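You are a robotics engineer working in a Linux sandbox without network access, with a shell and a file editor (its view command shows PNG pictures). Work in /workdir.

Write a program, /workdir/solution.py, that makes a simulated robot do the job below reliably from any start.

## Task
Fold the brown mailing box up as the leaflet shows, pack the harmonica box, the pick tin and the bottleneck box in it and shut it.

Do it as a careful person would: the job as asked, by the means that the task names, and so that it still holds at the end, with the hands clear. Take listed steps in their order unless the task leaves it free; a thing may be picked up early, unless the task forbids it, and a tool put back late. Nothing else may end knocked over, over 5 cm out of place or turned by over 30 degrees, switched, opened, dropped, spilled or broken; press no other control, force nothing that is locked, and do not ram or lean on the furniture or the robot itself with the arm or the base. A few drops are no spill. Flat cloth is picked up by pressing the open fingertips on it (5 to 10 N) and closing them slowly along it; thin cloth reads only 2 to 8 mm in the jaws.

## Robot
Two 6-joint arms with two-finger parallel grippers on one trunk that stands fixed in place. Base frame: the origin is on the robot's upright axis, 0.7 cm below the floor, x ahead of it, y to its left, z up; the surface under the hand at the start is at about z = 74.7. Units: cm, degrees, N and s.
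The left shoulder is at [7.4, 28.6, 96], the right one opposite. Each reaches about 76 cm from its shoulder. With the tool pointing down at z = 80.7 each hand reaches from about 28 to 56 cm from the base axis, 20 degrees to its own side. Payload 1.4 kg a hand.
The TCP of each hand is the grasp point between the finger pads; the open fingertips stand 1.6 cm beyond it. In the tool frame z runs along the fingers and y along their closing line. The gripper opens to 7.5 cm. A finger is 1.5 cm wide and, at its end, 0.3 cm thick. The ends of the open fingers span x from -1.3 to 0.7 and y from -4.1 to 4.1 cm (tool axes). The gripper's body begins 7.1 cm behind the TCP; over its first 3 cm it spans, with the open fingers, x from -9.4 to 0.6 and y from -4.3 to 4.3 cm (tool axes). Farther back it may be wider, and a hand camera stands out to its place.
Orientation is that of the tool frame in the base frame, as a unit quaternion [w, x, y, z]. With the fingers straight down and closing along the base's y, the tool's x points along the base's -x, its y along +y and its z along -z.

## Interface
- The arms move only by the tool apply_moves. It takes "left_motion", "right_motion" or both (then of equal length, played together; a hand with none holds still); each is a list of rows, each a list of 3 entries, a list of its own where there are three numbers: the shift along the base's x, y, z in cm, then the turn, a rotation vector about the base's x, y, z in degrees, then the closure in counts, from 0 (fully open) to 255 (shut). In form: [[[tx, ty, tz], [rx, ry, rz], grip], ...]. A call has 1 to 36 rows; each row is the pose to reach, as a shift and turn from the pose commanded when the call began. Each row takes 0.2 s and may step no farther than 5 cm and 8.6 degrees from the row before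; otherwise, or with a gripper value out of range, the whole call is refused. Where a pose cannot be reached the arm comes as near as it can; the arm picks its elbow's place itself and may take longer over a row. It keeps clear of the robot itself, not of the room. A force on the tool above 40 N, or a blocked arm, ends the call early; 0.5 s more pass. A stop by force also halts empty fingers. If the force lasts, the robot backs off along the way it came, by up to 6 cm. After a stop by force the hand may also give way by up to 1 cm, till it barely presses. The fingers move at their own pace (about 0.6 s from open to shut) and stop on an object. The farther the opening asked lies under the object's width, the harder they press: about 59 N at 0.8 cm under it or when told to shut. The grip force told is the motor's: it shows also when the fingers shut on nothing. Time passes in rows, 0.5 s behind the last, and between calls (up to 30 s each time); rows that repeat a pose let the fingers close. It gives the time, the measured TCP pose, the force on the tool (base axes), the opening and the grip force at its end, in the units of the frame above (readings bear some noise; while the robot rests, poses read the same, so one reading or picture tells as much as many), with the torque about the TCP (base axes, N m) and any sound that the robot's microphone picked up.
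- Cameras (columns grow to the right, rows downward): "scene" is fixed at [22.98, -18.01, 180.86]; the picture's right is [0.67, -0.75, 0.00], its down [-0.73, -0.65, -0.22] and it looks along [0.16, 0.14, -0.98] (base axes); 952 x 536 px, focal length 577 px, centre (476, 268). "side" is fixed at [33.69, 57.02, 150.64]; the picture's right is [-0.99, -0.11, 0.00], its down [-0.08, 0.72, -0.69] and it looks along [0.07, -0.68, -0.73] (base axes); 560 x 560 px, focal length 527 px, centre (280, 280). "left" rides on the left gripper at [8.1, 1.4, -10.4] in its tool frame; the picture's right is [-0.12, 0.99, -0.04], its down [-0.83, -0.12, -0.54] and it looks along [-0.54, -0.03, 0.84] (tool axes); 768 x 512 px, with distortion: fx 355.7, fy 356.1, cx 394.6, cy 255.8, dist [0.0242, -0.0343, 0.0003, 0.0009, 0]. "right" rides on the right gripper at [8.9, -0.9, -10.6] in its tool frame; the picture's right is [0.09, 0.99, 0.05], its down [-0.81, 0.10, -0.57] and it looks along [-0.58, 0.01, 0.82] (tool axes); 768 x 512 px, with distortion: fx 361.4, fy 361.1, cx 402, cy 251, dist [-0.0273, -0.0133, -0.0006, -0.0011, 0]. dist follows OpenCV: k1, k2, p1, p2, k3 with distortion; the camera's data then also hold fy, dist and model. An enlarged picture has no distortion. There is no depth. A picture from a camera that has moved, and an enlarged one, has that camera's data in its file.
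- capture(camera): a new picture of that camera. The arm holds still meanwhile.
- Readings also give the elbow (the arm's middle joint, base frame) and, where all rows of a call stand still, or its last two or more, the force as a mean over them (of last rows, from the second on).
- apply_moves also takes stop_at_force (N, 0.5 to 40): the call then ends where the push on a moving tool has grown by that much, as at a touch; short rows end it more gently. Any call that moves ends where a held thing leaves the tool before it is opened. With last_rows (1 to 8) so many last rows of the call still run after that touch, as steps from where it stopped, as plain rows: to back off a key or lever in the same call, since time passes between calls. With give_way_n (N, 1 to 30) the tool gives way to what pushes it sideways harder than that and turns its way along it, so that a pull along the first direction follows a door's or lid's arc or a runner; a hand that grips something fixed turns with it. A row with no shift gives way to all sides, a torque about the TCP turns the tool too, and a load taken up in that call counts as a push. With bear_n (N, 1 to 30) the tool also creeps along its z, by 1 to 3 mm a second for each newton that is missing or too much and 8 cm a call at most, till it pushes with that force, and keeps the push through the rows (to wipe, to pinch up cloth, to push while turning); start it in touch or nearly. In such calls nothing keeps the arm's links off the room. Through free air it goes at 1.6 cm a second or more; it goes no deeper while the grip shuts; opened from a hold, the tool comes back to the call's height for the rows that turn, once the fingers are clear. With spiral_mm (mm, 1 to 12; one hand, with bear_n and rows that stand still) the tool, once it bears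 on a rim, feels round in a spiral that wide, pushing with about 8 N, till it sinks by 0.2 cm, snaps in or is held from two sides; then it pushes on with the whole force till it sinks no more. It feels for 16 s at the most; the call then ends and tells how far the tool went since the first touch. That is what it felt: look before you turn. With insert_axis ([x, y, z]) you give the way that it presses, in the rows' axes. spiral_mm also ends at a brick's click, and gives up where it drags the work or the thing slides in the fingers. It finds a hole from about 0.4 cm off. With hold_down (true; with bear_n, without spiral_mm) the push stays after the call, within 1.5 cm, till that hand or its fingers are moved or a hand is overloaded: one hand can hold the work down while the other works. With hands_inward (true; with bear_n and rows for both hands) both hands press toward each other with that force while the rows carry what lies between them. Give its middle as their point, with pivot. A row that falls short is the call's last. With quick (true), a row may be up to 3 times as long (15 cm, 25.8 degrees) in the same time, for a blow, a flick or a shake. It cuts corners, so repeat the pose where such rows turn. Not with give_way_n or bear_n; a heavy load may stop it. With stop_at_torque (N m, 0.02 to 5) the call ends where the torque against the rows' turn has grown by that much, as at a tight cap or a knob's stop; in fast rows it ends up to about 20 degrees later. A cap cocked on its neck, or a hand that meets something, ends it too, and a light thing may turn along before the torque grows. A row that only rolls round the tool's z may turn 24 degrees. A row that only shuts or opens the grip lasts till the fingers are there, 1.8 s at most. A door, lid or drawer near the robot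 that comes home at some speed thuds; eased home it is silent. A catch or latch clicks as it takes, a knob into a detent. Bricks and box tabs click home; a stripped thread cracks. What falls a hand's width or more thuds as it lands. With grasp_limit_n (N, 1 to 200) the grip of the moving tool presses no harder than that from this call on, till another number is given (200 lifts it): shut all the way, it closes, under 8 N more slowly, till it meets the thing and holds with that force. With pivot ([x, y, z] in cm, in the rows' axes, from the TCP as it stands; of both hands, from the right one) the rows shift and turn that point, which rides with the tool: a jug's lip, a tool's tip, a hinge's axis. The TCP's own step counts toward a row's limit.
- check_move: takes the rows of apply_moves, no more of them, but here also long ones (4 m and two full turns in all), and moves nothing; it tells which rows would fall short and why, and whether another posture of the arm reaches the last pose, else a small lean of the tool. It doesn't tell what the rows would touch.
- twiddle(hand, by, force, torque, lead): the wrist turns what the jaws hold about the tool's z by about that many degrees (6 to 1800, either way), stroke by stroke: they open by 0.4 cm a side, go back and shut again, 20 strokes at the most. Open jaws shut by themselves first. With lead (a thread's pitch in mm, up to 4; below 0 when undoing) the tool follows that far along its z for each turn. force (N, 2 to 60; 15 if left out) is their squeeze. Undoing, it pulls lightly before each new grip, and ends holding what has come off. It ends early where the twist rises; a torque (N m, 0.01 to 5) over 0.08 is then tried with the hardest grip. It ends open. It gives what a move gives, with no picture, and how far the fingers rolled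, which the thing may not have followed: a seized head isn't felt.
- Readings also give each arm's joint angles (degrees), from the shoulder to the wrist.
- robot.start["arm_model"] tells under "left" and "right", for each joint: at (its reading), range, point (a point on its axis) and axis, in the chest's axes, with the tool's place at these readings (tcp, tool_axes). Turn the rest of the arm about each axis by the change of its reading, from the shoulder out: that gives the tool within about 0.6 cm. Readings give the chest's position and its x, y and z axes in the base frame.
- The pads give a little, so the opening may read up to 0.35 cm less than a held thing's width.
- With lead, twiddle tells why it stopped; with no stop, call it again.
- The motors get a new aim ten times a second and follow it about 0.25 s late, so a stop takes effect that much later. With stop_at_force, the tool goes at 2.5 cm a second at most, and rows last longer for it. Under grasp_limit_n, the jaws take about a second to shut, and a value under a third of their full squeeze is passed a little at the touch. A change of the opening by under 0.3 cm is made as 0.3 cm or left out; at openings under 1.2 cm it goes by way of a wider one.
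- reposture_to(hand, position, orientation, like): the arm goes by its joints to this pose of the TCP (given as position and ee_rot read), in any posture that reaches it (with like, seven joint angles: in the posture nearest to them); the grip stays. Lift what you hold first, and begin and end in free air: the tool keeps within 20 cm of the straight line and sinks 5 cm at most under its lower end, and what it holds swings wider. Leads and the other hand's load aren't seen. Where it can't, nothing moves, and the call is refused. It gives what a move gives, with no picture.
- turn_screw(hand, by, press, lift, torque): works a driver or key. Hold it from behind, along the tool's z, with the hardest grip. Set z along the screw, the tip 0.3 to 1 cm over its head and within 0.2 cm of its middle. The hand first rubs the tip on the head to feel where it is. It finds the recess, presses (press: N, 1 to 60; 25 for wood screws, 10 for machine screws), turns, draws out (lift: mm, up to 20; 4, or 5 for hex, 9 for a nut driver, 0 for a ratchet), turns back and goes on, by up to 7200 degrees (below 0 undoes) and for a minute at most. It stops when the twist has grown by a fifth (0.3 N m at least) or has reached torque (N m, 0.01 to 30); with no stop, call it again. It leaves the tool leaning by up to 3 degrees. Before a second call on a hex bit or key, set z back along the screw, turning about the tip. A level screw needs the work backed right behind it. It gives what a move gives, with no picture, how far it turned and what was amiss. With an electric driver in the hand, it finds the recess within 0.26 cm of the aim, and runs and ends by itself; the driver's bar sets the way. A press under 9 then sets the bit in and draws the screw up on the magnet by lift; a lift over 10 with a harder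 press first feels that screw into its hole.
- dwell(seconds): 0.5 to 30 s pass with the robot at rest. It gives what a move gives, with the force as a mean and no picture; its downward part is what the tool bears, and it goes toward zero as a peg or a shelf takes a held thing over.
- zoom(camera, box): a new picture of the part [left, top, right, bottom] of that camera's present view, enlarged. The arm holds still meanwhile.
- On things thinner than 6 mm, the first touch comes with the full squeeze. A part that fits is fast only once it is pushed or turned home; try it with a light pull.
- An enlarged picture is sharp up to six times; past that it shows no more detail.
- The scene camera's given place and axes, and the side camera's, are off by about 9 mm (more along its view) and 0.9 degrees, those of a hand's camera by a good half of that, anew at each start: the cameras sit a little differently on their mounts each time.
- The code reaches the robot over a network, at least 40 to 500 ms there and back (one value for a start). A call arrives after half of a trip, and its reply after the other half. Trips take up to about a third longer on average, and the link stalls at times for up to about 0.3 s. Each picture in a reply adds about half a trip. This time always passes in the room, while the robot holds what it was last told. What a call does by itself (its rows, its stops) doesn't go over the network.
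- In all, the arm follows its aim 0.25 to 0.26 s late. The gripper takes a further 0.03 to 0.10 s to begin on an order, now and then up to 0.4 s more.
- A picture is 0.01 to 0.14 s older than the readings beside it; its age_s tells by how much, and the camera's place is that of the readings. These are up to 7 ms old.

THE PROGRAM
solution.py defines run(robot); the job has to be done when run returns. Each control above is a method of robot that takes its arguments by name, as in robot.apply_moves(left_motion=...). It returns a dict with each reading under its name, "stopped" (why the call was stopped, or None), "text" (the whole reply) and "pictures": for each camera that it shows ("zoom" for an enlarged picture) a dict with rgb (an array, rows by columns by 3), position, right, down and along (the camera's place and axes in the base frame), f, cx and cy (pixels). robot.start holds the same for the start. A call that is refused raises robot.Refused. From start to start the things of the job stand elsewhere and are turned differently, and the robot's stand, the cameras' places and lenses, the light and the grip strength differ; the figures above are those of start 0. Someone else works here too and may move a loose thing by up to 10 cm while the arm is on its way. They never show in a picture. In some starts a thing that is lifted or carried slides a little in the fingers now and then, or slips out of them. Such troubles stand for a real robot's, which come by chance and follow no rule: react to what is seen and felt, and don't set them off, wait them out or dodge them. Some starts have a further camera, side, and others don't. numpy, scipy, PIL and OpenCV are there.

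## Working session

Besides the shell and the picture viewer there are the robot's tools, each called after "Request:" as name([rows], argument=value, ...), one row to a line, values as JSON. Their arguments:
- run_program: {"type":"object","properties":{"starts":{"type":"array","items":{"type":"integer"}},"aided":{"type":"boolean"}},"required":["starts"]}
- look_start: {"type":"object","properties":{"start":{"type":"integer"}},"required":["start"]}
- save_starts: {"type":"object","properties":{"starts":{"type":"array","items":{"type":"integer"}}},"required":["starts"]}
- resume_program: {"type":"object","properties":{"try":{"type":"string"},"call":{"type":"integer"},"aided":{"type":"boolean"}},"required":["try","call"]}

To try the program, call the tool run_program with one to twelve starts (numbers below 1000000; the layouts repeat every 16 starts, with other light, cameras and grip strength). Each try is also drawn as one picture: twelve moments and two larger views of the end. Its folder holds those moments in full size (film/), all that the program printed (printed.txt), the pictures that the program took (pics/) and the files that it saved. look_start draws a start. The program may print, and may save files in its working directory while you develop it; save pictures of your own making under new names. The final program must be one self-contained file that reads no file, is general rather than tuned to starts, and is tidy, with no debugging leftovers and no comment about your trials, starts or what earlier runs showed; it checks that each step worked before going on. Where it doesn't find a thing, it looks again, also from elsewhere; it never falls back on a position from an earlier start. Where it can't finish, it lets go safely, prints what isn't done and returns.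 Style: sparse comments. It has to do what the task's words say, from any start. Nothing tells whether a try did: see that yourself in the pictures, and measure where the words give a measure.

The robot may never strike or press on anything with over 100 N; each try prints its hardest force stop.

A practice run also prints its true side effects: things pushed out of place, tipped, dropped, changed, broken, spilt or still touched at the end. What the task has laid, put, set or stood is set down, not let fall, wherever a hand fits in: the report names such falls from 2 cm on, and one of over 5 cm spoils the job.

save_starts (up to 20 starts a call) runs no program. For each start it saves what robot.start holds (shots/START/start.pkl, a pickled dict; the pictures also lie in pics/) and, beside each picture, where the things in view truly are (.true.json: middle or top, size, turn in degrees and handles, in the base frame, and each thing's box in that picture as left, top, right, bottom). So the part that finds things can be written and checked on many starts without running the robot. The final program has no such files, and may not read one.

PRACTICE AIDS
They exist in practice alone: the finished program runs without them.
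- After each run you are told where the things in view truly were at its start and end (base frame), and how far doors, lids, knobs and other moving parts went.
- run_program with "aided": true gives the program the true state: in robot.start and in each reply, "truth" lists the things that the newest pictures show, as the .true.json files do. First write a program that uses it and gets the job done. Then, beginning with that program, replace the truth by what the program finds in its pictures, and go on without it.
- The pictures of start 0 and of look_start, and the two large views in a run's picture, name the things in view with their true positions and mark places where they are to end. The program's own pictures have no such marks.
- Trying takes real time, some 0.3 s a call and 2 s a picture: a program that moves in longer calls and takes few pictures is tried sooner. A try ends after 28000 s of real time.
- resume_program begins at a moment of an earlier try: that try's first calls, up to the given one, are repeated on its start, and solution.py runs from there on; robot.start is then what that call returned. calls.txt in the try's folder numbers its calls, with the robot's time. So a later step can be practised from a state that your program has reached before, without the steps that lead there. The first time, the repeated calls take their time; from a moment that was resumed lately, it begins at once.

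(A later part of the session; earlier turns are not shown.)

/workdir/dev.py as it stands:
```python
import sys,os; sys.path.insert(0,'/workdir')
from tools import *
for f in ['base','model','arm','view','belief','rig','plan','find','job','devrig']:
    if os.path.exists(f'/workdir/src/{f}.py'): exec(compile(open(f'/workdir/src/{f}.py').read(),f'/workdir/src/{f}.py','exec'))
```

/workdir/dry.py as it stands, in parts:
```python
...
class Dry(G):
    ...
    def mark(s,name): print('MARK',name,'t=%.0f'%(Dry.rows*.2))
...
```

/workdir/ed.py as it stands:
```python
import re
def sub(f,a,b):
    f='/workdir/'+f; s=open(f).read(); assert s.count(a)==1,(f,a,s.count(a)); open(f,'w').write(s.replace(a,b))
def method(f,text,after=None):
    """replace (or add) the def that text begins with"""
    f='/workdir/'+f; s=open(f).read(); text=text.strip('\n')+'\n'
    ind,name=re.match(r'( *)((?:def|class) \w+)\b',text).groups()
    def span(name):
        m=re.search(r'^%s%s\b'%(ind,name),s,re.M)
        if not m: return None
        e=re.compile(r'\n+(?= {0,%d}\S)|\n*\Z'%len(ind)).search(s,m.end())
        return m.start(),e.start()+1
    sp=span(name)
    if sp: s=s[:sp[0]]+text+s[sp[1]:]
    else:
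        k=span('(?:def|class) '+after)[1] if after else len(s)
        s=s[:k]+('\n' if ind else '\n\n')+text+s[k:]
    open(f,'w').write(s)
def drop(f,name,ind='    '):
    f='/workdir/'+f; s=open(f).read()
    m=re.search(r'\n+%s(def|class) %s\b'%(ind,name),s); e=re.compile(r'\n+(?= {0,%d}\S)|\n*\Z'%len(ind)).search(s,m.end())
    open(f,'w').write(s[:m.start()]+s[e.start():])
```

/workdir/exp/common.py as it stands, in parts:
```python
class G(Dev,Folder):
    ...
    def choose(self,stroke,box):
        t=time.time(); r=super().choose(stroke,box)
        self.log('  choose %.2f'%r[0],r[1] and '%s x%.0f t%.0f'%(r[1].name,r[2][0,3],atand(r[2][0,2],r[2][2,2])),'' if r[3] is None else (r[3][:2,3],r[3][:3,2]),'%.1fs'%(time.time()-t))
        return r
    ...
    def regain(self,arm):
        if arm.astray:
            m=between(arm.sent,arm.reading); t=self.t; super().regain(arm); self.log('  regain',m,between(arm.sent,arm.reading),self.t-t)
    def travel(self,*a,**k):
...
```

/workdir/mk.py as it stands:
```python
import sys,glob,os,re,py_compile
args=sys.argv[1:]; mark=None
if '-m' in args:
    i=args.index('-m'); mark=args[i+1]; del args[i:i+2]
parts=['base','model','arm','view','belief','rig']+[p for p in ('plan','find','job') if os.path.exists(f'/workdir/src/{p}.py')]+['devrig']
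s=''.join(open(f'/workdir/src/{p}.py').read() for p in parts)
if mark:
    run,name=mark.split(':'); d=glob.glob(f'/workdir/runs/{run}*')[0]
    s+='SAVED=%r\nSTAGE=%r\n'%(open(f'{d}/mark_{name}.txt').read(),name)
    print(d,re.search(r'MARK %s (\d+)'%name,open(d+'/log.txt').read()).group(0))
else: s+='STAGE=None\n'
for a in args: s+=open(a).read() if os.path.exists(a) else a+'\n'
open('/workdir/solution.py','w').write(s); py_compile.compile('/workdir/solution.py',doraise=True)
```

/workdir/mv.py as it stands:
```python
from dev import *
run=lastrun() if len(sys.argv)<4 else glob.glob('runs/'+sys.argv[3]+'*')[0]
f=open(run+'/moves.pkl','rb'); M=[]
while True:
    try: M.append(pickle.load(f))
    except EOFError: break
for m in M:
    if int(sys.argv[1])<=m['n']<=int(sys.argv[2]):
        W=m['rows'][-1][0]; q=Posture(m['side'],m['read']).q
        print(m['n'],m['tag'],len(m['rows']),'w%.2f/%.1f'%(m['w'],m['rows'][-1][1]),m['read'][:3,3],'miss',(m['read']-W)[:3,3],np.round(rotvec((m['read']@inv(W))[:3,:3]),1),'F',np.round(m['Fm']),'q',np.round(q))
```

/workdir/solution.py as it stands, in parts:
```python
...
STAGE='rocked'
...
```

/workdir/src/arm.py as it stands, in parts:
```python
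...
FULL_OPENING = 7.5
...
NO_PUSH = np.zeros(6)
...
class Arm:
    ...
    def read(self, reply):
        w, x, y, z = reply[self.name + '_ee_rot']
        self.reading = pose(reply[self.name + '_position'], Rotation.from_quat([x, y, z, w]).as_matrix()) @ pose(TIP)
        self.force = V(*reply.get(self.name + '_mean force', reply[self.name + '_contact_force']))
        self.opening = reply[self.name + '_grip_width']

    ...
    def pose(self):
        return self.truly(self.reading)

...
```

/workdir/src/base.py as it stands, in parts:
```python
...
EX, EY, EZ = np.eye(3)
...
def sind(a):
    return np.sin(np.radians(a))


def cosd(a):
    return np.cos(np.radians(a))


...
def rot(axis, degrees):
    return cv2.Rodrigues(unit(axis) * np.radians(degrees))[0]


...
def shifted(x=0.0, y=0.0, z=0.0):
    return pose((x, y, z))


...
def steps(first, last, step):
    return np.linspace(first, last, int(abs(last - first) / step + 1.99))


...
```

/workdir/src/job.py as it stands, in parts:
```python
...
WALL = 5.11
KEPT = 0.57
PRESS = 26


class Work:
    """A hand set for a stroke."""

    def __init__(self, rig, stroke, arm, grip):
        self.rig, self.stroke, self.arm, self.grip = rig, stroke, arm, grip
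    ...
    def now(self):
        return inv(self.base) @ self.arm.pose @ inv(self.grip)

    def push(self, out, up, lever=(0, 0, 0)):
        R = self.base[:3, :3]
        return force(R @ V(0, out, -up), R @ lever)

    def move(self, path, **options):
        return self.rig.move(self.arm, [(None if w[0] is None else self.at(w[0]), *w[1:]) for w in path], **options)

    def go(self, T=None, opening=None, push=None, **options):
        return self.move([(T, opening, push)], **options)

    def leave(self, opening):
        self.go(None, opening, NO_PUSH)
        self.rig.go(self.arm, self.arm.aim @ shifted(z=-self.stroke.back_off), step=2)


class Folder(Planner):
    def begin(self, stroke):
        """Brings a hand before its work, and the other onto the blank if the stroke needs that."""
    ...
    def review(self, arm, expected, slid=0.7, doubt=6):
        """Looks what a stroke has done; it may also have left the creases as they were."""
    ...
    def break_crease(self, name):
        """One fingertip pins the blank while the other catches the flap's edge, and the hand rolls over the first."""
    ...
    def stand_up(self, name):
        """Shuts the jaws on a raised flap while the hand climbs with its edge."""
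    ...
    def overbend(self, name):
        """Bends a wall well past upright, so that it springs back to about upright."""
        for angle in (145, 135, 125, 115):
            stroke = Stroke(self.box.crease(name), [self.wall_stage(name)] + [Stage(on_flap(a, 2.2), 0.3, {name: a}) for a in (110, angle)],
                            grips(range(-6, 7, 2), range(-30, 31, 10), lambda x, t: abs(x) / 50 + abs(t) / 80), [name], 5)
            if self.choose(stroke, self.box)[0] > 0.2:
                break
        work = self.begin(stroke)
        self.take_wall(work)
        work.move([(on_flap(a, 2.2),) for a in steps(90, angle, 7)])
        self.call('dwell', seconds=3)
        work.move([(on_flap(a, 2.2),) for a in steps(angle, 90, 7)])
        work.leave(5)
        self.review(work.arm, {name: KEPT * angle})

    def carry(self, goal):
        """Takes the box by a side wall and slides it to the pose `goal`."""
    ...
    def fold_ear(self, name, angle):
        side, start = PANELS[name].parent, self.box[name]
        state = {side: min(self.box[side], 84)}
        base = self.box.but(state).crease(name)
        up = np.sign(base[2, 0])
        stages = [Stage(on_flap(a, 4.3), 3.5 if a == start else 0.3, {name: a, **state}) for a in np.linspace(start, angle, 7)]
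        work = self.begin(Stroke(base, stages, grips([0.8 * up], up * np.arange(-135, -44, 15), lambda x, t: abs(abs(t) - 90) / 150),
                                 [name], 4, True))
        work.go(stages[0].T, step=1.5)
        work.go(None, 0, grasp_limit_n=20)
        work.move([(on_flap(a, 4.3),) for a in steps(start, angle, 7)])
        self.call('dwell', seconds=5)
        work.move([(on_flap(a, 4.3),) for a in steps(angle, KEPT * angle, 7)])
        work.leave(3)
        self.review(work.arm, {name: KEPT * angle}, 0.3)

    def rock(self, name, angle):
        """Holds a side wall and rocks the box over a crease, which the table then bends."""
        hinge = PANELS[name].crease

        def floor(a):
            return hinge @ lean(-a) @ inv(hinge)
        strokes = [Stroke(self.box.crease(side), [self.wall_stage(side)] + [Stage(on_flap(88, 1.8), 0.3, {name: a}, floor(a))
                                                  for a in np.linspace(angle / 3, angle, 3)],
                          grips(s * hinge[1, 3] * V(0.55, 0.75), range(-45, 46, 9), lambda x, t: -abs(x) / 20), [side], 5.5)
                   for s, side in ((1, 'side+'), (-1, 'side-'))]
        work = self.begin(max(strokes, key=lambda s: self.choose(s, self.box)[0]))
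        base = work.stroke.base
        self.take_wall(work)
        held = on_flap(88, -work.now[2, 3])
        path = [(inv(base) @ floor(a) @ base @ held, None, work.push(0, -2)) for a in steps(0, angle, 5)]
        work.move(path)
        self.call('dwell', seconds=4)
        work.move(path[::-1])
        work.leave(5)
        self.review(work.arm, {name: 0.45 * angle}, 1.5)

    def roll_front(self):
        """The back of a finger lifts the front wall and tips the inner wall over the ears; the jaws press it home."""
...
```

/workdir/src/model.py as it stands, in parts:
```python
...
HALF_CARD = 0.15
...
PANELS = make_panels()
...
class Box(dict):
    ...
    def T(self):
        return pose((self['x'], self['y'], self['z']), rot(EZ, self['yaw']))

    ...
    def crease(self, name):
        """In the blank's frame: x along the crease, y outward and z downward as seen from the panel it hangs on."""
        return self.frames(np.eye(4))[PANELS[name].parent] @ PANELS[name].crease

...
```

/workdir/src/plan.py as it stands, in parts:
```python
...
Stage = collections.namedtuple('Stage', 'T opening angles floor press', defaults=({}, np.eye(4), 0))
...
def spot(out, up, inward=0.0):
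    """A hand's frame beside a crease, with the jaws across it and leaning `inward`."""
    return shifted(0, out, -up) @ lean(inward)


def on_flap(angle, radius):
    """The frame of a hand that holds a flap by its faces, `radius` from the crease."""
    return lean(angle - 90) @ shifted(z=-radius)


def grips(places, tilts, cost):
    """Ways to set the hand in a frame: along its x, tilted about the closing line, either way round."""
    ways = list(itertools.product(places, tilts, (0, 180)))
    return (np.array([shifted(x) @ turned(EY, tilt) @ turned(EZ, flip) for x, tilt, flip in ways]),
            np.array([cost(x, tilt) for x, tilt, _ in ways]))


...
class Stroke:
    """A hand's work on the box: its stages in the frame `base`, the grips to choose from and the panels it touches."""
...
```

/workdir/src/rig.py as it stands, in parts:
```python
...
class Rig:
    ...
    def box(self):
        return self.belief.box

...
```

```bash
cd /workdir && cat > tmp/e.py <<'EOF'
from ed import *
method('src/job.py','''    def overbend(self, name, angle):
        """One fingertip pins the blank while the other shuts and draws a raised flap far past upright."""
        def bending(a):
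            tilt = min((a - start) / 2, 30)
            width = (pin * cosd(tilt) + reach * cosd(a - tilt) + HALF_CARD if a < 90 + tilt
                     else (pin * sind(a) + HALF_CARD * (1 + cosd(a))) / sind(a - tilt))
            return Stage(spot(-pin, HALF_CARD, tilt) @ shifted(y=width / 2), width, {name: a}, press=18)

        def pressing(stage):
            return stage.T, stage.opening, work.push(0, -stage.press, -stage.T[:3, 1] * stage.opening / 2)
        start, reach = self.box[name], PANELS[name].reach
        pin = min(7.2 - reach * cosd(start), reach + 0.6)
        down = Stage(spot(reach * cosd(start) + 0.9, HALF_CARD) @ shifted(y=-3.75), FULL_OPENING)
        work = self.begin(Stroke(self.box.crease(name), [down] + [bending(a) for a in steps(start, angle, 40)],
                                 grips(range(-6, 7, 2), range(-20, 21, 10), lambda x, t: abs(x) / 50 + abs(t) / 60), [name], 6))
        work.move([(shifted(z=-0.5) @ down.T,), (spot(3.75 - pin, 0.6),)], step=1.5)
        path = [pressing(bending(a)) for a in steps(start, angle, 8)]
        work.move(path, step=1, rest=4, grasp_limit_n=30)
        work.move(path[:len(path) // 4:-1], step=1)
        work.go(shifted(y=0.7) @ bending(start + 25).T, FULL_OPENING, NO_PUSH)
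        work.leave(FULL_OPENING)
        self.review(work.arm, {name: kept(angle)})
''')
sub('src/job.py','KEPT = 0.57\nPRESS = 26\n','''PRESS = 26


def kept(angle):
    """The angle that a crease springs back to."""
    return 0.62 * (angle - 12)
''')
s=open('src/job.py').read().replace('KEPT * angle','kept(angle)').replace("seconds=5","seconds=1").replace("seconds=4","seconds=1").replace('0.45 * angle','kept(angle)'); open('src/job.py','w').write(s)
EOF
PYTHONPATH=. python3 tmp/e.py; cat > exp/e14.py <<'EOF'
def raise_flap(g,n,angle):
    g.tag='break'
    for _ in range(2):
        if g.box[n]<7: g.break_crease(n)
    if g.box[n]<7: return
    g.tag='stand'
    for _ in range(2):
        if g.box[n]<38: g.stand_up(n)
    if angle: g.tag='over'; g.overbend(n,angle)
def job(g):
    home=lambda: pose((38,5,g.box['z']),rot(EZ,178))
    order=[None,'boot','sides','ears','rocked','rolled']; at=order.index(STAGE)
    if at<2:
      raise_flap(g,'side+',0); g.tag='carry'; g.carry(home())
      raise_flap(g,'side+',157); raise_flap(g,'side-',157)
      g.mark('sides')
    if at<3:
      for n in ('front ear+','front ear-','back ear+','back ear-'):
        g.tag=n; g.fold_ear(n,135)
      g.mark('ears')
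    if at<4:
      g.tag='rock'; g.rock('front',55); g.mark('rocked')
    g.verbose=True
    g.tag='roll'; g.roll_front(); g.mark('rolled')
EOF
sed -i "s/        self.log('  choose %.2f'%r\[0\],/        r[0]<0.6 and self.log('  choose %.2f'%r[0],/; s/; self.log('  regain',m,between(arm.sent,arm.reading),self.t-t)//" exp/common.py
sed -i "/self.log('    psi/d" src/job.py
python3 mk.py -m 034:boot exp/common.py exp/e14.py; ./py dry.py 7 2>&1 | tail
```

```text
/workdir/runs/034_start7 MARK boot 25
== 7
MARK sides t=100
MARK ears t=197
MARK rocked t=220
MARK pre t=256
15 0.1
30 0.1
45 0.1
200 0.1
MARK rolled t=268
```

Request:
resume_program(try="034_start7", call=25, aided=true)

```text
start 7: the program ran to its end; ended at 215 s after 103 calls; force stops 0; side effects: none; picture: runs/046_start7/film.png
truly, at the start (base frame, cm): brown mailing box middle [36.7, 19.4, 73.7], turned 170.0 degrees; harmonica box middle [66.9, 11.5, 75.8], turned 157.0 degrees; brown mailing box inside top [36.7, 19.2, 73.9], turned 170.0 degrees; pick tin middle [66.4, 4.9, 75.6], turned 166.0 degrees; bottleneck box middle [61.2, -2.2, 76.0], turned 83.0 degrees; teal band t-shirt middle [32.4, -41.2, 76.7], its own corners (two of the hem, then the upper outer ends) [[24.5, -41.4, 73.7], [31.7, -40.8, 73.7], [37.0, -51.3, 73.7], [27.2, -33.4, 73.7]], the middle of its top edge [40.7, -43.8, 74.1], 20% lying open; brown mailing box right side middle [25.6, 21.2, 73.7], turned to 0.0 degrees (shut 90.0, open 0.0); brown mailing box front wall middle [38.7, 30.9, 73.7], turned to -0.0 degrees (shut 90.0, open 0.0); brown mailing box right front ear middle [27.6, 32.8, 73.7], turned to -0.0 degrees (shut 90.0, open 0.0); brown mailing box wall top middle [39.1,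 33.8, 73.7], turned to -0.0 degrees (shut 90.0, open 0.0); brown mailing box inner wall middle [39.6, 36.6, 73.7], turned to 0.0 degrees (shut 90.0, open 0.0); brown mailing box back wall middle [34.7, 7.8, 73.7], turned to -0.0 degrees (shut 90.0, open 0.0); brown mailing box right back ear middle [23.7, 9.7, 73.7], turned to 0.0 degrees (shut 90.0, open 0.0); brown mailing box left side middle [47.8, 17.5, 73.7], turned to 0.0 degrees (shut 90.0, open 0.0); brown mailing box left front ear middle [49.7, 29.1, 73.7], turned to -0.0 degrees (shut 90.0, open 0.0); brown mailing box left back ear middle [45.8, 6.0, 73.7], turned to 0.0 degrees (shut 90.0, open 0.0)
truly, at the end (base frame, cm): brown mailing box middle [32.9, 5.8, 73.7], turned -178.0 degrees; harmonica box middle [67.1, 11.2, 75.8], turned 161.0 degrees; brown mailing box inside top [32.9, 5.6, 73.9], turned -178.0 degrees; pick tin middle [67.0, 4.6, 75.6], turned 169.0 degrees; bottleneck box middle [62.1, -2.7, 76.0], turned 85.0 degrees; brown mailing box left side middle [42.6, 6.2, 76.0], turned to 64.5 degrees (shut 90.0, open 0.0); brown mailing box left front ear middle [42.1, 17.9, 76.0], turned to 0.2 degrees (shut 90.0, open 0.0); brown mailing box left back ear middle [43.1, -5.5, 76.0], turned to 0.9 degrees (shut 90.0, open 0.0); brown mailing box front wall middle [32.3, 17.5, 73.7], turned to 0.1 degrees (shut 90.0, open 0.0); brown mailing box back wall middle [33.4, -6.0, 73.7], turned to 0.0 degrees (shut 90.0, open 0.0); brown mailing box wall top middle [32.2, 20.4, 73.7], turned to -0.0 degrees (shut 90.0, open 0.0); brown mailing box right side middle [23.2, 5.3, 76.1], turned to 65.6 degrees (shut 90.0, open 0.0); brown mailing box inner wall middle [32.1, 23.2, 73.7], turned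 to 0.0 degrees (shut 90.0, open 0.0); brown mailing box right front ear middle [22.6, 17.1, 76.0], turned to -0.1 degrees (shut 90.0, open 0.0); brown mailing box right back ear middle [23.7, -6.3, 76.0], turned to -0.1 degrees (shut 90.0, open 0.0); order board middle [64.5, 5.1, 74.0], turned -23.0 degrees
truly, parts that move: brown mailing box right side turns from 90 (shut) to 0 (open) degrees: 0 at the start, 0 to 123.7 on the way, 65.6 at the end; brown mailing box front wall turns from 90 (shut) to 0 (open) degrees: -0 at the start, -0 to 0.3 on the way, 0.1 at the end; brown mailing box right front ear turns from 90 (shut) to 0 (open) degrees: -0 at the start, -0.1 to -0 on the way, -0.1 at the end; brown mailing box wall top turns from 90 (shut) to 0 (open) degrees: -0 at the start, -0 to -0 on the way, -0 at the end; brown mailing box inner wall turns from 90 (shut) to 0 (open) degrees: 0 at the start, 0 to 0 on the way, 0 at the end; brown mailing box back wall turns from 90 (shut) to 0 (open) degrees: -0 at the start, -0.1 to 0.8 on the way, 0 at the end; brown mailing box right back ear turns from 90 (shut) to 0 (open) degrees: 0 at the start, -0.1 to 0 on the way, -0.1 at the end; brown mailing box left side turns from 90 (shut) to 0 (open) degrees: 0 at the start, 0 to 120.3 on the way, 64.5 at the end
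```

```bash
cd /workdir && ./lg | cut -c1-200
```

```text
runs/046_start7
[37] break R sup: box 36.4 19.5 171 (+0.0 +0.1 +0.0 -1) S+=16 
[49] stand R sup: box 39.3 17.6 168 (-0.0 +0.1 +0.0 -1) S-=1 S+=35 
[59] stand R sup: box 41.5 16.8 166 (-0.0 -0.0 +0.0 -0) S-=1 S+=45 
[69] carry R sup: box 39.4 6.2 180 (-0.1 -0.0 +0.0 -0) S+=47(44) BE-=1 
[81] over R sup: box 39.5 6.1 180 (-0.2 +0.0 +0.0 -0) S+=67 BE-=1 
[93] break R sup: box 38.9 6.2 180 (-0.1 +0.0 +0.0 -0) S-=17 S+=66 BE-=1 
   [102] scene 0.14 BAD
   [103] side 0.30 BAD
   [104] left 0.11 BAD
[104] stand R sup: box 35.9 5.9 -179 (+2.9 +0.3 +0.0 -1) S-=37(46) S+=66 BE-=1 
  ADOPT ['x', 'side-']
[115] stand R sup: box 33.9 5.9 -178 (-0.1 +0.1 +0.0 -0) S-=45 S+=66 BE-=1 
[127] over R sup: box 32.9 5.8 -178 (-0.2 +0.0 +0.0 +0) S-=64 S+=66 BE-=1 
MARK sides 128
  choose 0.00 None  0.0s
TROUBLE no hand reaches
```

```bash
cd /workdir && ./py mv.py 41 46 | cut -c1-170; ./py mv.py 72 78 | cut -c1-170; sed -n '41,46p;72,78p' runs/046_start7/calls.txt | tr '\n' ';'
```

```text
41 stand 1 w6.91/7.0 [26.63 28.32 76.68] miss [-0.13 -0.17 -0.13] [-0.1  0.3 -0. ] F [-0. -2. -1.] q [ 22.  19. 143.  27.  19. -57.]
42 stand 4 w6.02/4.9 [26.75 28.22 73.93] miss [0.26 0.67 0.01] [ 1.7 -0.2 -0.1] F [0. 2. 7.] q [ 21.  24. 144.  18.  18. -58.]
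43 stand 17 w0.65/0.0 [29.36 26.63 78.07] miss [ 0.33 -0.4   0.24] [-1.4 -1.6 -0.4] F [-2. -0.  1.] q [ 16.  20. 136.  32.  21. -62.]
44 stand 1 w6.02/6.0 [27.8  26.96 77.74] miss [-0.09 -0.27 -0.09] [-0.4  0.2 -0. ] F [ 1.  0. -1.] q [ 17.  19. 138.  32.  19. -62.]
45 stand 1 w6.02/6.0 [27.8  26.96 77.74] miss [-0.09 -0.27 -0.09] [-0.4  0.2 -0. ] F [ 1.  1. -1.] q [ 17.  19. 138.  32.  19. -62.]
46 stand 2 w6.02/6.0 [28.01 28.03 80.26] miss [-0.05 -0.14 -0.15] [-0.4  0.2  0.2] F [-0. -0. -1.] q [ 20.  15. 135.  39.  19. -60.]
72 over 1 w7.48/7.5 [29.73  7.82 80.  ] miss [ 0.04  0.33 -0.23] [ 0.7 -0.2  0. ] F [-3.  4.  1.] q [-48.  27. 110.  42.   1.  43.]
73 over 5 w7.48/7.5 [30.23  7.86 74.68] miss [-0.03  0.13  0.17] [ 0.1 -0.3 -0.1] F [-2.  1.  1.] q [-47.  34. 113.  31.   1.  43.]
74 over 24 w1.81/1.7 [32.13  8.08 74.15] miss [-1.18  0.21 -0.03] [ 1.4  2.  -0.4] F [-4.  0. 17.] q [-36.  62.  70.  74.  18.  58.]
75 over 11 w5.72/5.8 [30.02  7.9  74.8 ] miss [-1.19  0.04  0.06] [0.1 2.9 0.3] F [-3.  2. 18.] q [-40.  48.  91.  57.  15.  52.]
76 over 5 w7.51/7.5 [29.35  8.17 74.97] miss [-0.78  0.33  0.2 ] [0.7 1.8 0.1] F [-2.  2.  0.] q [-42.  42. 101.  48.  11.  48.]
77 over 1 w7.51/7.5 [29.37  8.14 74.9 ] miss [-0.76  0.3   0.13] [0.6 1.8 0.1] F [ 0. -0.  0.] q [-42.  42. 101.  48.  11.  48.]
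78 over 3 w7.51/7.5 [31.08  7.87 80.3 ] miss [-0.35  0.01 -0.35] [-0.   0.6  0.1] F [-0.  1. -2.] q [-41.  37.  95.  58.  10.  50.]
41 72.1 s apply_moves;42 73.9 s apply_moves;43 78.4 s apply_moves;44 80.0 s apply_moves;45 81.2 s apply_moves;46 82.5 s apply_moves;72 122.8 s apply_moves;73 124.7 s apply_moves;74 130.5 s apply_moves;75 133.8 s apply_moves;76 135.8 s apply_moves;77 136.9 s apply_moves;78 138.5 s apply_moves;
```

```bash
cd /workdir && cat > tmp/e.py <<'EOF'
from ed import *
method('src/job.py','''    def stand_up(self, name, angle):
        """Shuts the jaws on a slightly raised flap, which stands it up, and leans it on to `angle`."""
        start, reach = self.box[name], PANELS[name].reach
        edge = reach * cosd(start)
        down = spot(edge + 0.7, 0, -3) @ shifted(y=-3.5)
        work = self.begin(Stroke(self.box.crease(name), [Stage(down, 7, press=8), Stage(on_flap(angle, 2.5), 0.3, {name: angle})],
                                 grips(range(-6, 7, 2), range(-30, 31, 10), lambda x, t: abs(x) / 50 + abs(t) / 80), [name], 3.5))
        work.move([(down, None, work.push(0, -4)), (spot(edge / 2, 0, -3), edge, work.push(0, -8))], step=1, grasp_limit_n=20)
        work.move([(spot(1.8, 0.8), 0), (spot(0.6, 1.8), 0, work.push(0, -3))], step=0.5, rest=2)
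        work.go(spot(0, 2.0), 0, work.push(0, -2), rest=2, grasp_limit_n=50)
        radius = -work.now[2, 3]
        path = [(on_flap(a, radius),) for a in steps(90, angle, 7)]
        work.move(path, rest=3)
        work.move(path[::-1])
        edge = reach * cosd(kept(angle))
        work.go(spot(edge / 2, radius), edge + 2.5)
        work.leave(edge + 2.5)
        self.review(work.arm, {name: kept(angle)}, 1.5)
''')
sub('src/job.py','tilt = min((a - start) / 2, 30)','tilt = min((a - start) * 0.8, 34)')
sub('src/job.py','{name: a}, press=18)','{name: a}, press=24)')
sub('src/job.py','work.push(0, -stage.press,','work.push(-3, -stage.press,')
sub('src/job.py','        work.move(path, step=1, rest=4, grasp_limit_n=30)\n','        for i in range(0,len(path),3): work.move(path[i:i+3], step=1, grasp_limit_n=30)\n')
sub('exp/e14.py','''    for _ in range(2):
        if g.box[n]<38: g.stand_up(n)
    if angle: g.tag='over'; g.overbend(n,angle)
''','''    g.verbose=True
    if g.box[n]<38: g.stand_up(n,125 if angle else 110)
    if angle: g.tag='over'; g.overbend(n,angle)
    g.verbose=False
''')
sub('exp/e14.py',"g.mark('sides')","g.mark('sides'); return")
EOF
PYTHONPATH=. python3 tmp/e.py; python3 mk.py -m 034:boot exp/common.py exp/e14.py; ./py dry.py 7 2>&1 | tail
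```

```text
/workdir/runs/034_start7 MARK boot 25
== 7
MARK sides t=110
```

Request:
resume_program(try="034_start7", call=25, aided=true)

```text
start 7: the program crashed; ended at 87 s after 25 calls; force stops 0; side effects: none; picture: runs/047_start7/film.png
truly, at the start (base frame, cm): brown mailing box middle [36.7, 19.4, 73.7], turned 170.0 degrees; harmonica box middle [66.9, 11.5, 75.8], turned 157.0 degrees; brown mailing box inside top [36.7, 19.2, 73.9], turned 170.0 degrees; pick tin middle [66.4, 4.9, 75.6], turned 166.0 degrees; bottleneck box middle [61.2, -2.2, 76.0], turned 83.0 degrees; teal band t-shirt middle [32.4, -41.2, 76.7], its own corners (two of the hem, then the upper outer ends) [[24.5, -41.4, 73.7], [31.7, -40.8, 73.7], [37.0, -51.3, 73.7], [27.2, -33.4, 73.7]], the middle of its top edge [40.7, -43.8, 74.1], 20% lying open; brown mailing box right side middle [25.6, 21.2, 73.7], turned to 0.0 degrees (shut 90.0, open 0.0); brown mailing box front wall middle [38.7, 30.9, 73.7], turned to -0.0 degrees (shut 90.0, open 0.0); brown mailing box right front ear middle [27.6, 32.8, 73.7], turned to -0.0 degrees (shut 90.0, open 0.0); brown mailing box wall top middle [39.1, 33.8, 73.7], turned to -0.0 degrees (shut 90.0, open 0.0); brown mailing box inner wall middle [39.6, 36.6, 73.7], turned to 0.0 degrees (shut 90.0, open 0.0); brown mailing box back wall middle [34.7, 7.8, 73.7], turned to -0.0 degrees (shut 90.0, open 0.0); brown mailing box right back ear middle [23.7, 9.7, 73.7], turned to 0.0 degrees (shut 90.0, open 0.0); brown mailing box left side middle [47.8, 17.5, 73.7], turned to 0.0 degrees (shut 90.0, open 0.0); brown mailing box left front ear middle [49.7, 29.1, 73.7], turned to -0.0 degrees (shut 90.0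, open 0.0); brown mailing box left back ear middle [45.8, 6.0, 73.7], turned to 0.0 degrees (shut 90.0, open 0.0)
truly, at the end (base frame, cm): brown mailing box middle [39.9, 18.0, 73.7], turned 165.0 degrees; harmonica box middle [66.9, 11.5, 75.8], turned 157.0 degrees; brown mailing box inside top [39.9, 17.9, 73.9], turned 165.0 degrees; pick tin middle [66.4, 4.9, 75.6], turned 166.0 degrees; bottleneck box middle [61.2, -2.2, 76.0], turned 83.0 degrees; brown mailing box right side middle [29.2, 20.9, 74.4], turned to 16.3 degrees (shut 90.0, open 0.0); brown mailing box right front ear middle [32.3, 32.3, 74.4], turned to -0.0 degrees (shut 90.0, open 0.0); brown mailing box right back ear middle [26.2, 9.6, 74.4], turned to 0.0 degrees (shut 90.0, open 0.0); brown mailing box front wall middle [43.0, 29.4, 73.7], turned to 0.0 degrees (shut 90.0, open 0.0); brown mailing box wall top middle [43.7, 32.2, 73.7], turned to -0.0 degrees (shut 90.0, open 0.0); brown mailing box inner wall middle [44.5, 34.9, 73.7], turned to 0.0 degrees (shut 90.0, open 0.0); brown mailing box back wall middle [36.9, 6.7, 73.7], turned to -0.0 degrees (shut 90.0, open 0.0); brown mailing box left side middle [50.8, 15.1, 73.7], turned to 0.0 degrees (shut 90.0, open 0.0); brown mailing box left front ear middle [53.8, 26.5, 73.7], turned to 0.0 degrees (shut 90.0, open 0.0); brown mailing box right lid wing middle [24.0, -1.8, 73.7], turned to 0.0 degrees (shut 90.0, open 0.0); brown mailing box left back ear middle [47.7, 3.9, 73.7], turned to 0.0 degrees (shut 90.0, open 0.0)
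truly, parts that move: brown mailing box right side turns from 90 (shut) to 0 (open) degrees: 0 at the start, 0 to 37.4 on the way, 16.3 at the end; brown mailing box front wall turns from 90 (shut) to 0 (open) degrees: -0 at the start, -0 to -0 on the way, 0 at the end; brown mailing box right front ear turns from 90 (shut) to 0 (open) degrees: -0 at the start, -0 to -0 on the way, -0 at the end; brown mailing box wall top turns from 90 (shut) to 0 (open) degrees: -0 at the start, -0 to -0 on the way, -0 at the end; brown mailing box inner wall turns from 90 (shut) to 0 (open) degrees: 0 at the start, 0 to 0 on the way, 0 at the end; brown mailing box back wall turns from 90 (shut) to 0 (open) degrees: -0 at the start, -0 to -0 on the way, -0 at the end; brown mailing box right back ear turns from 90 (shut) to 0 (open) degrees: 0 at the start, 0 to 0 on the way, 0 at the end; brown mailing box left side turns from 90 (shut) to 0 (open) degrees: 0 at the start, 0 to 0 on the way, 0 at the end
Traceback (most recent call last):
  File "solution.py", line 1355, in run
    try: job(g)
         ~~~^^^
  File "solution.py", line 1371, in job
    raise_flap(g,'side+',0); g.tag='carry'; g.carry(home())
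                                            ~~~~~~~^^^^^^^^
  File "solution.py", line 1123, in carry
    work = self.begin(max(strokes, key=lambda s: self.choose(s, self.box)[0]))
                      ~~~^^^^^^^^^^^^^^^^^^^^^^^^^^^^^^^^^^^^^^^^^^^^^^^^^^^^
ValueError: max() iterable argument is empty
```

```bash
cd /workdir && ./lg | cut -c1-200
```

```text
runs/047_start7
[37] break R sup: box 37.0 19.3 170 (-0.1 +0.1 +0.0 -1) S+=14 
[40] stand :   | L[11.4 -4.3 0.0] F[-2 -3 3] w5.4
[41] stand :  S+=16 | L[9.8 -4.2 1.6] F[1 -0 -1] w0.0
[42] stand :   | L[9.0 -4.2 2.0] F[2 -1 0] w0.0
[43] stand :   | L[7.8 -4.2 1.6] F[3 -0 1] w0.0
[44] stand :   | L[9.0 -4.1 1.6] F[-3 -0 -1] w0.0
[45] stand :   | L[10.3 -4.1 1.6] F[-2 1 -1] w5.0
[46] stand :   | L[10.2 -4.0 1.8] F[3 -1 -0] w5.0
[47] stand :   | L[10.1 -4.1 5.3] F[-1 -1 -2] w5.0
[50] stand R sup: box 39.9 18.0 165 (-0.0 +0.1 +0.0 -0) S+=16 
```

```bash
cd /workdir && ls runs/039_start7 | grep -v -E '^(f|v)0' ; grep -l "def stand_up" -r . --include=*.py | head; ./lg 038 | cut -c1-170 | head -50
```

```text
calls.txt
film
film.png
log.txt
mark_ears.txt
mark_rocked.txt
mark_sides.txt
moves.pkl
pics
printed.txt
shots.pkl
solution.py
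./src/job.py
./solution.py
./tmp/e.py
./runs/033_start4/solution.py
./runs/040_start7/solution.py
./runs/047_start7/solution.py
./runs/042_start7/solution.py
./runs/029_start10/solution.py
./runs/038_start7/solution.py
./runs/031_start10/solution.py
runs/038_start7
  choose 0.81 left x-6 t15  0.0s
[29] side+ :   | L[11.0 -6.5 -0.0] F[0 0 23] w7.5
[30] side+ :   | L[11.0 -6.6 -0.0] F[1 -1 25] w6.7
[31] side+ :  S+=37 | L[10.9 -6.6 1.7] F[3 2 22] w4.8
[32] side+ :  S+=15 | L[11.2 -6.3 2.6] F[-1 -1 0] w7.5
[33] side+ :  S+=15 | L[9.4 -7.0 3.2] F[-0 -0 -1] w7.5
[36] side+ R sup: box 36.9 19.2 170 (+0.0 +0.1 +0.0 -1) S+=15 
  choose 1.00 left x0 t0  0.0s
[40] side- :  S+=15 | L[-10.4 -0.2 -0.3] F[1 -0 25] w7.5
[41] side- :  S+=15 | L[-10.9 -0.2 -0.2] F[2 0 24] w6.4
[42] side- :  S-=14 S+=15 | L[-9.7 -0.3 1.1] F[-6 1 17] w4.0
[43] side- :  S-=14 S+=15 | L[-11.0 -0.2 2.5] F[-1 -0 -2] w7.5
[44] side- :  S-=14 S+=15 | L[-9.4 -0.2 3.2] F[-2 0 -4] w7.5
[47] side- R sup: box 37.1 19.2 170 (-0.1 +0.1 +0.0 -1) S-=14 S+=15 
  choose 0.02 right x-6 t0  0.0s
[49] wing+ :  S-=14 S+=15 | R[9.5 18.2 2.3] F[-0 -1 1] w7.5
[52] wing+ :  S-=14 S+=15 | R[9.8 18.5 -0.0] F[-0 -1 22] w7.5
[53] wing+ :  S-=14 S+=15 | R[9.8 18.5 -0.0] F[2 1 25] w6.5
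[54] wing+ :  S-=14 S+=15 | R[7.9 18.8 0.9] F[-0 -0 23] w3.4
[55] wing+ :  S-=14 S+=15 | R[9.5 18.6 2.4] F[-5 -7 -2] w7.5
[56] wing+ :  S-=14 S+=15 | R[8.4 18.5 3.2] F[1 1 -1] w7.5
[59] wing+ R sup: box 36.6 19.3 169 (-0.0 +0.1 +0.0 -0) S-=14 S+=15 
  choose 1.00 right x0 t0  0.0s
[64] wing- :  S-=14 S+=15 | R[-9.4 24.4 -0.2] F[2 1 25] w7.5
[65] wing- :  S-=14 S+=15 | R[-9.6 24.4 -0.2] F[2 2 23] w6.6
[66] wing- :  S-=14 S+=15 W-=2 | R[-7.8 24.4 0.9] F[-0 -3 21] w3.2
[67] wing- :  S-=14 S+=15 W-=2 | R[-9.4 24.3 2.5] F[-1 0 1] w7.5
[68] wing- :  S-=14 S+=15 W-=2 | R[-8.2 24.6 3.4] F[-1 -3 -2] w7.5
[71] wing- R sup: box 36.9 19.2 170 (-0.0 +0.1 +0.0 -1) S-=14 S+=15 W-=2 
  choose 1.00 right x2 t0  0.0s
[75] flap :  S-=14 S+=15 W-=2 | R[-2.0 33.2 -0.1] F[-0 -1 22] w7.5
[76] flap :  S-=14 S+=15 W-=2 | R[-2.0 33.2 -0.1] F[1 1 22] w6.5
[77] flap :  S-=14 S+=15 W-=2 FL=47 | R[-1.8 32.6 1.6] F[1 2 23] w4.9
[78] flap :  S-=14 S+=15 W-=2 FL=23 | R[-1.9 33.6 2.6] F[-3 -1 -1] w7.5
[79] flap :  S-=14 S+=15 W-=2 FL=23 | R[-2.0 31.7 3.2] F[3 5 0] w7.5
[82] flap R sup: box 36.9 19.6 170 (-0.0 +0.0 +0.0 -0) S-=14 S+=15 W-=2 FL=23 
```

```bash
cd /workdir && sed -n '/def stand_up/,/def take_wall/p' runs/039_start7/solution.py; ./lg 039 | grep -E 'stand|!!' | cut -c1-170 | head -24
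```

```text
    def stand_up(self, name):
        """Shuts the jaws on a raised flap while the hand climbs with its edge."""
        start = self.box[name]
        edge, bite = WALL * cosd(start), WALL * sind(start) - 0.1
        down = spot(edge + 0.7, 0, -3) @ shifted(y=-3.5)
        work = self.begin(Stroke(self.box.crease(name), [Stage(down, 7), Stage(spot(0, WALL - bite), 6, {name: 90})],
                                 grips(range(-6, 7, 2), range(-30, 31, 10), lambda x, t: abs(x) / 50 + abs(t) / 80), [name], bite + 1.5))
        work.move([(down, None, work.push(0, -3)), (spot(edge - 2.5, 0, -3), 5)], step=1)
        work.go(spot(edge - 1.5, 0.5), 0, rest=2, grasp_limit_n=55)
        work.move([(spot(WALL * cosd(a) - (bite * cosd(a) + 0.3) / sind(a) / 2, WALL * sind(a) - bite), None, NO_PUSH)
                   for a in steps(max(start, 40), 90, 15)], step=1, rest=8)
        work.go(spot(1, WALL - bite), 6)
        work.leave(6)
        self.review(work.arm, {name: 46}, 1.5)

    def take_wall(self, work):
   !! [42] stopped in row 2 (left hand): the force on the tool passed its limit at 40 N (the readings are from after the stop); the commanded pose is now the measured one
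   !! [43] None ['stops so far: 1, the hardest at 40 N']
   !! [44] None ['stops so far: 1, the hardest at 40 N']
   !! [45] None ['stops so far: 1, the hardest at 40 N']
   !! [46] None ['stops so far: 1, the hardest at 40 N']
[49] stand R sup: box 39.3 18.4 167 (-0.1 +0.1 +0.0 -0) S+=47 
   !! [50] None ['stops so far: 1, the hardest at 40 N']
   !! [52] None ['stops so far: 1, the hardest at 40 N']
   !! [53] None ['stops so far: 1, the hardest at 40 N']
   !! [54] None ['stops so far: 1, the hardest at 40 N']
   !! [55] None ['stops so far: 1, the hardest at 40 N']
   !! [56] None ['stops so far: 1, the hardest at 40 N']
   !! [57] None ['stops so far: 1, the hardest at 40 N']
   !! [58] None ['stops so far: 1, the hardest at 40 N']
   !! [59] None ['stops so far: 1, the hardest at 40 N']
   !! [60] None ['stops so far: 1, the hardest at 40 N']
   !! [64] None ['stops so far: 1, the hardest at 40 N']
   !! [66] None ['stops so far: 1, the hardest at 40 N']
   !! [67] None ['stops so far: 1, the hardest at 40 N']
   !! [68] None ['stops so far: 1, the hardest at 40 N']
   !! [69] None ['stops so far: 1, the hardest at 40 N']
   !! [70] None ['stops so far: 1, the hardest at 40 N']
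   !! [71] None ['stops so far: 1, the hardest at 40 N']
   !! [72] None ['stops so far: 1, the hardest at 40 N']
```

```bash
cd /workdir && cat > tmp/e.py <<'EOF'
from ed import *
sub('src/job.py','''        work.move([(down, None, work.push(0, -4)), (spot(edge / 2, 0, -3), edge, work.push(0, -8))], step=1, grasp_limit_n=20)
        work.move([(spot(1.8, 0.8), 0), (spot(0.6, 1.8), 0, work.push(0, -3))], step=0.5, rest=2)
        work.go(spot(0, 2.0), 0, work.push(0, -2), rest=2, grasp_limit_n=50)
''','''        work.move([(down, None, work.push(0, -4)), (spot(edge / 2, 0, -3), edge, work.push(0, -7))], step=1, grasp_limit_n=55)
        path = [(spot(np.interp(w, [0, 3], [0.5, 2.8]), np.interp(w, [0, 3], [1.6, 0])), w * (w > 1.2)) for w in steps(edge, 0, 0.45)]
        for i in range(0,len(path),3): work.move(path[i:i+3])
        work.go(spot(0, 2.0), 0, work.push(0, -2), rest=4)
''')
EOF
PYTHONPATH=. python3 tmp/e.py; python3 mk.py -m 034:boot exp/common.py exp/e14.py; sed -i 's/    except Trouble as e: g.log(.TROUBLE.,e)/    except Exception as e:\n        import traceback; g.log("TROUBLE",repr(e),traceback.format_exc().split("\\n")[-5:-2])/' exp/common.py;  python3 mk.py -m 034:boot exp/common.py exp/e14.py; ./py dry.py 7 2>&1 | tail
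```

```text
/workdir/runs/034_start7 MARK boot 25
/workdir/runs/034_start7 MARK boot 25
== 7
MARK sides t=119
```

Request:
resume_program(try="034_start7", call=25, aided=true)

```text
start 7: the program ran to its end; ended at 211 s after 100 calls; force stops 0; side effects: none; picture: runs/048_start7/film.png
truly, at the start (base frame, cm): brown mailing box middle [36.7, 19.4, 73.7], turned 170.0 degrees; harmonica box middle [66.9, 11.5, 75.8], turned 157.0 degrees; brown mailing box inside top [36.7, 19.2, 73.9], turned 170.0 degrees; pick tin middle [66.4, 4.9, 75.6], turned 166.0 degrees; bottleneck box middle [61.2, -2.2, 76.0], turned 83.0 degrees; teal band t-shirt middle [32.4, -41.2, 76.7], its own corners (two of the hem, then the upper outer ends) [[24.5, -41.4, 73.7], [31.7, -40.8, 73.7], [37.0, -51.3, 73.7], [27.2, -33.4, 73.7]], the middle of its top edge [40.7, -43.8, 74.1], 20% lying open; brown mailing box right side middle [25.6, 21.2, 73.7], turned to 0.0 degrees (shut 90.0, open 0.0); brown mailing box front wall middle [38.7, 30.9, 73.7], turned to -0.0 degrees (shut 90.0, open 0.0); brown mailing box right front ear middle [27.6, 32.8, 73.7], turned to -0.0 degrees (shut 90.0, open 0.0); brown mailing box wall top middle [39.1, 33.8, 73.7], turned to -0.0 degrees (shut 90.0, open 0.0); brown mailing box inner wall middle [39.6, 36.6, 73.7], turned to 0.0 degrees (shut 90.0, open 0.0); brown mailing box back wall middle [34.7, 7.8, 73.7], turned to -0.0 degrees (shut 90.0, open 0.0); brown mailing box right back ear middle [23.7, 9.7, 73.7], turned to 0.0 degrees (shut 90.0, open 0.0); brown mailing box left side middle [47.8, 17.5, 73.7], turned to 0.0 degrees (shut 90.0, open 0.0); brown mailing box left front ear middle [49.7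, 29.1, 73.7], turned to -0.0 degrees (shut 90.0, open 0.0); brown mailing box left back ear middle [45.8, 6.0, 73.7], turned to 0.0 degrees (shut 90.0, open 0.0)
truly, at the end (base frame, cm): brown mailing box middle [37.7, 5.2, 73.7], turned 179.0 degrees; harmonica box middle [66.9, 11.5, 75.8], turned 157.0 degrees; brown mailing box inside top [37.7, 5.1, 73.9], turned 179.0 degrees; pick tin middle [66.4, 4.9, 75.6], turned 166.0 degrees; bottleneck box middle [61.2, -2.3, 76.0], turned 83.0 degrees; brown mailing box left side middle [46.8, 5.1, 76.2], turned to 79.8 degrees (shut 90.0, open 0.0); brown mailing box left front ear middle [47.2, 16.8, 76.2], turned to -4.1 degrees (shut 90.0, open 0.0); brown mailing box front wall middle [37.9, 17.0, 73.7], turned to 0.1 degrees (shut 90.0, open 0.0); brown mailing box left back ear middle [46.8, -6.6, 76.2], turned to -4.1 degrees (shut 90.0, open 0.0); brown mailing box wall top middle [38.0, 19.8, 73.7], turned to -0.0 degrees (shut 90.0, open 0.0); brown mailing box right side middle [28.3, 5.4, 76.2], turned to 73.3 degrees (shut 90.0, open 0.0); brown mailing box back wall middle [37.5, -6.5, 73.7], turned to -0.0 degrees (shut 90.0, open 0.0); brown mailing box inner wall middle [38.0, 22.7, 73.7], turned to -0.0 degrees (shut 90.0, open 0.0); brown mailing box right front ear middle [28.5, 17.1, 76.2], turned to -0.3 degrees (shut 90.0, open 0.0); brown mailing box right back ear middle [28.1, -6.3, 76.2], turned to -0.3 degrees (shut 90.0, open 0.0); order board middle [63.9, 5.5, 74.0], turned -27.0 degrees
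truly, parts that move: brown mailing box right side turns from 90 (shut) to 0 (open) degrees: 0 at the start, 0 to 137.9 on the way, 73.3 at the end; brown mailing box front wall turns from 90 (shut) to 0 (open) degrees: -0 at the start, -0 to 0.1 on the way, 0.1 at the end; brown mailing box right front ear turns from 90 (shut) to 0 (open) degrees: -0 at the start, -6.2 to -0 on the way, -0.3 at the end; brown mailing box wall top turns from 90 (shut) to 0 (open) degrees: -0 at the start, -0 to -0 on the way, -0 at the end; brown mailing box inner wall turns from 90 (shut) to 0 (open) degrees: 0 at the start, 0 to 0 on the way, -0 at the end; brown mailing box back wall turns from 90 (shut) to 0 (open) degrees: -0 at the start, -0.2 to 0.1 on the way, -0 at the end; brown mailing box right back ear turns from 90 (shut) to 0 (open) degrees: 0 at the start, -6.1 to 0 on the way, -0.3 at the end; brown mailing box left side turns from 90 (shut) to 0 (open) degrees: 0 at the start, 0 to 142.5 on the way, 79.8 at the end
```

```bash
cd /workdir && ./lg | cut -c1-200
```

```text
runs/048_start7
[37] break R sup: box 36.5 19.4 170 (-0.0 +0.1 +0.0 +0) S+=16 
[40] stand :  S+=15 | L[11.1 -4.4 0.0] F[1 -2 7] w5.0
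[41] stand :  S+=20 | L[11.4 -4.4 0.3] F[4 -2 12] w4.3
[42] stand :  S+=27 | L[11.7 -4.4 0.9] F[5 -4 20] w3.1
[43] stand :  S+=39 | L[11.6 -4.1 1.8] F[6 -5 19] w2.0
[44] stand :  S+=46 | L[11.1 -3.8 2.3] F[4 -5 17] w1.6
[45] stand :  S+=67 | L[9.4 -3.5 3.4] F[4 -4 17] w0.7
[46] stand :  S+=108 | L[7.1 -3.7 3.7] F[3 -0 4] w0.2
[47] stand :  S+=90 | L[8.5 -3.7 4.0] F[-3 -2 4] w0.2
[48] stand :  S+=56 | L[10.2 -3.9 3.3] F[1 -0 -1] w5.0
[49] stand :   | L[10.0 -3.9 3.4] F[-1 -1 -1] w5.0
[50] stand :   | L[10.1 -4.4 6.9] F[-1 -0 -3] w5.0
[53] stand R sup: box 36.8 18.4 170 (-0.0 +0.1 +0.0 -1) S+=56 
[64] carry R sup: box 38.5 5.6 179 (-0.1 -0.0 +0.0 -1) S+=56 
[68] over :   | L[8.2 -0.1 0.8] F[1 -0 1] w7.5
[69] over :  S+=62 | L[8.0 -0.3 0.9] F[7 1 24] w7.1
[70] over :  S+=89 | L[7.1 -0.4 1.7] F[7 0 24] w6.0
[71] over :  S+=112 | L[6.2 -0.4 1.4] F[9 -1 25] w4.2
[72] over :  S+=132 | L[5.7 -0.4 1.0] F[5 0 24] w2.8
[73] over :  S+=138 FE+=-6 BE+=-6 | L[5.9 -0.4 0.8] F[0 4 22] w2.1
[74] over :  S+=74 | L[7.9 -0.4 1.7] F[-0 2 22] w6.4
[75] over :   | L[8.8 -0.2 1.7] F[-2 1 0] w7.5
[76] over :   | L[8.7 -0.2 1.7] F[-2 1 2] w7.5
[77] over :   | L[6.4 -1.0 6.6] F[5 -2 0] w7.5
[80] over R sup: box 38.5 5.6 179 (-0.1 -0.0 +0.0 -0) S+=74(70) 
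[91] break R sup: box 38.6 5.7 178 (-0.2 +0.1 +0.0 -0) S-=16 S+=74(70) 
[95] stand :   | L[-10.9 -4.4 0.1] F[3 -3 5] w5.0
[96] stand :  S-=22 | L[-11.2 -4.3 0.4] F[-6 2 7] w4.1
[97] stand :  S-=29 | L[-11.4 -4.3 0.9] F[-2 0 10] w3.0
[98] stand :  S-=46 | L[-11.1 -4.3 2.0] F[5 -3 10] w1.8
[99] stand :  S-=70 | L[-9.8 -4.3 3.3] F[-1 -1 14] w0.7
[100] stand :  S-=88 | L[-8.5 -4.3 3.6] F[-1 -0 8] w0.2
[101] stand :  S-=124 | L[-6.6 -4.2 3.1] F[-0 1 4] w0.2
[102] stand :  S-=90 | L[-8.7 -4.1 3.7] F[6 -3 3] w0.2
[103] stand :  S-=65 | L[-9.0 -4.2 3.0] F[2 -1 -0] w4.2
[104] stand :   | L[-9.5 -4.0 3.4] F[-2 2 -1] w4.2
[105] stand :   | L[-9.4 -4.7 6.6] F[1 0 -2] w4.2
[108] stand R sup: box 38.5 5.3 178 (-0.1 -0.0 +0.0 -0) S-=65 S+=74(70) 
[112] over :   | L[-7.4 -2.1 0.6] F[-9 5 -2] w7.5
[113] over :  S-=78 | L[-6.8 -1.9 0.8] F[-6 1 22] w7.1
[114] over :  S-=104 | L[-5.8 -1.9 1.6] F[-3 2 23] w5.9
[115] over :  S-=130 | L[-4.8 -1.8 1.1] F[-2 1 25] w4.0
[116] over :  S-=141 FE-=-12 BE-=-12 | L[-4.8 -1.8 1.0] F[-4 0 22] w2.9
[117] over :  S-=142 FE-=-17 BE-=-17 | L[-4.8 -1.8 0.9] F[-3 1 22] w2.4
[118] over :  S-=84 FE-=-4 BE-=-4 | L[-6.6 -1.9 1.5] F[-1 -1 23] w6.3
[119] over :  S-=80 | L[-7.8 -1.9 2.0] F[-4 3 -2] w7.5
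[120] over :   | L[-7.8 -1.9 1.9] F[0 -0 1] w7.5
[121] over :   | L[-5.5 -1.9 6.9] F[-2 -1 -1] w7.5
   [124] left 0.48
[124] over R sup: box 37.7 5.2 179 (-0.1 +0.1 +0.0 -0) S-=80(67) S+=73(70) FE-=-4(0) BE-=-4(0) 
  ADOPT ['side-']
MARK sides 125
```

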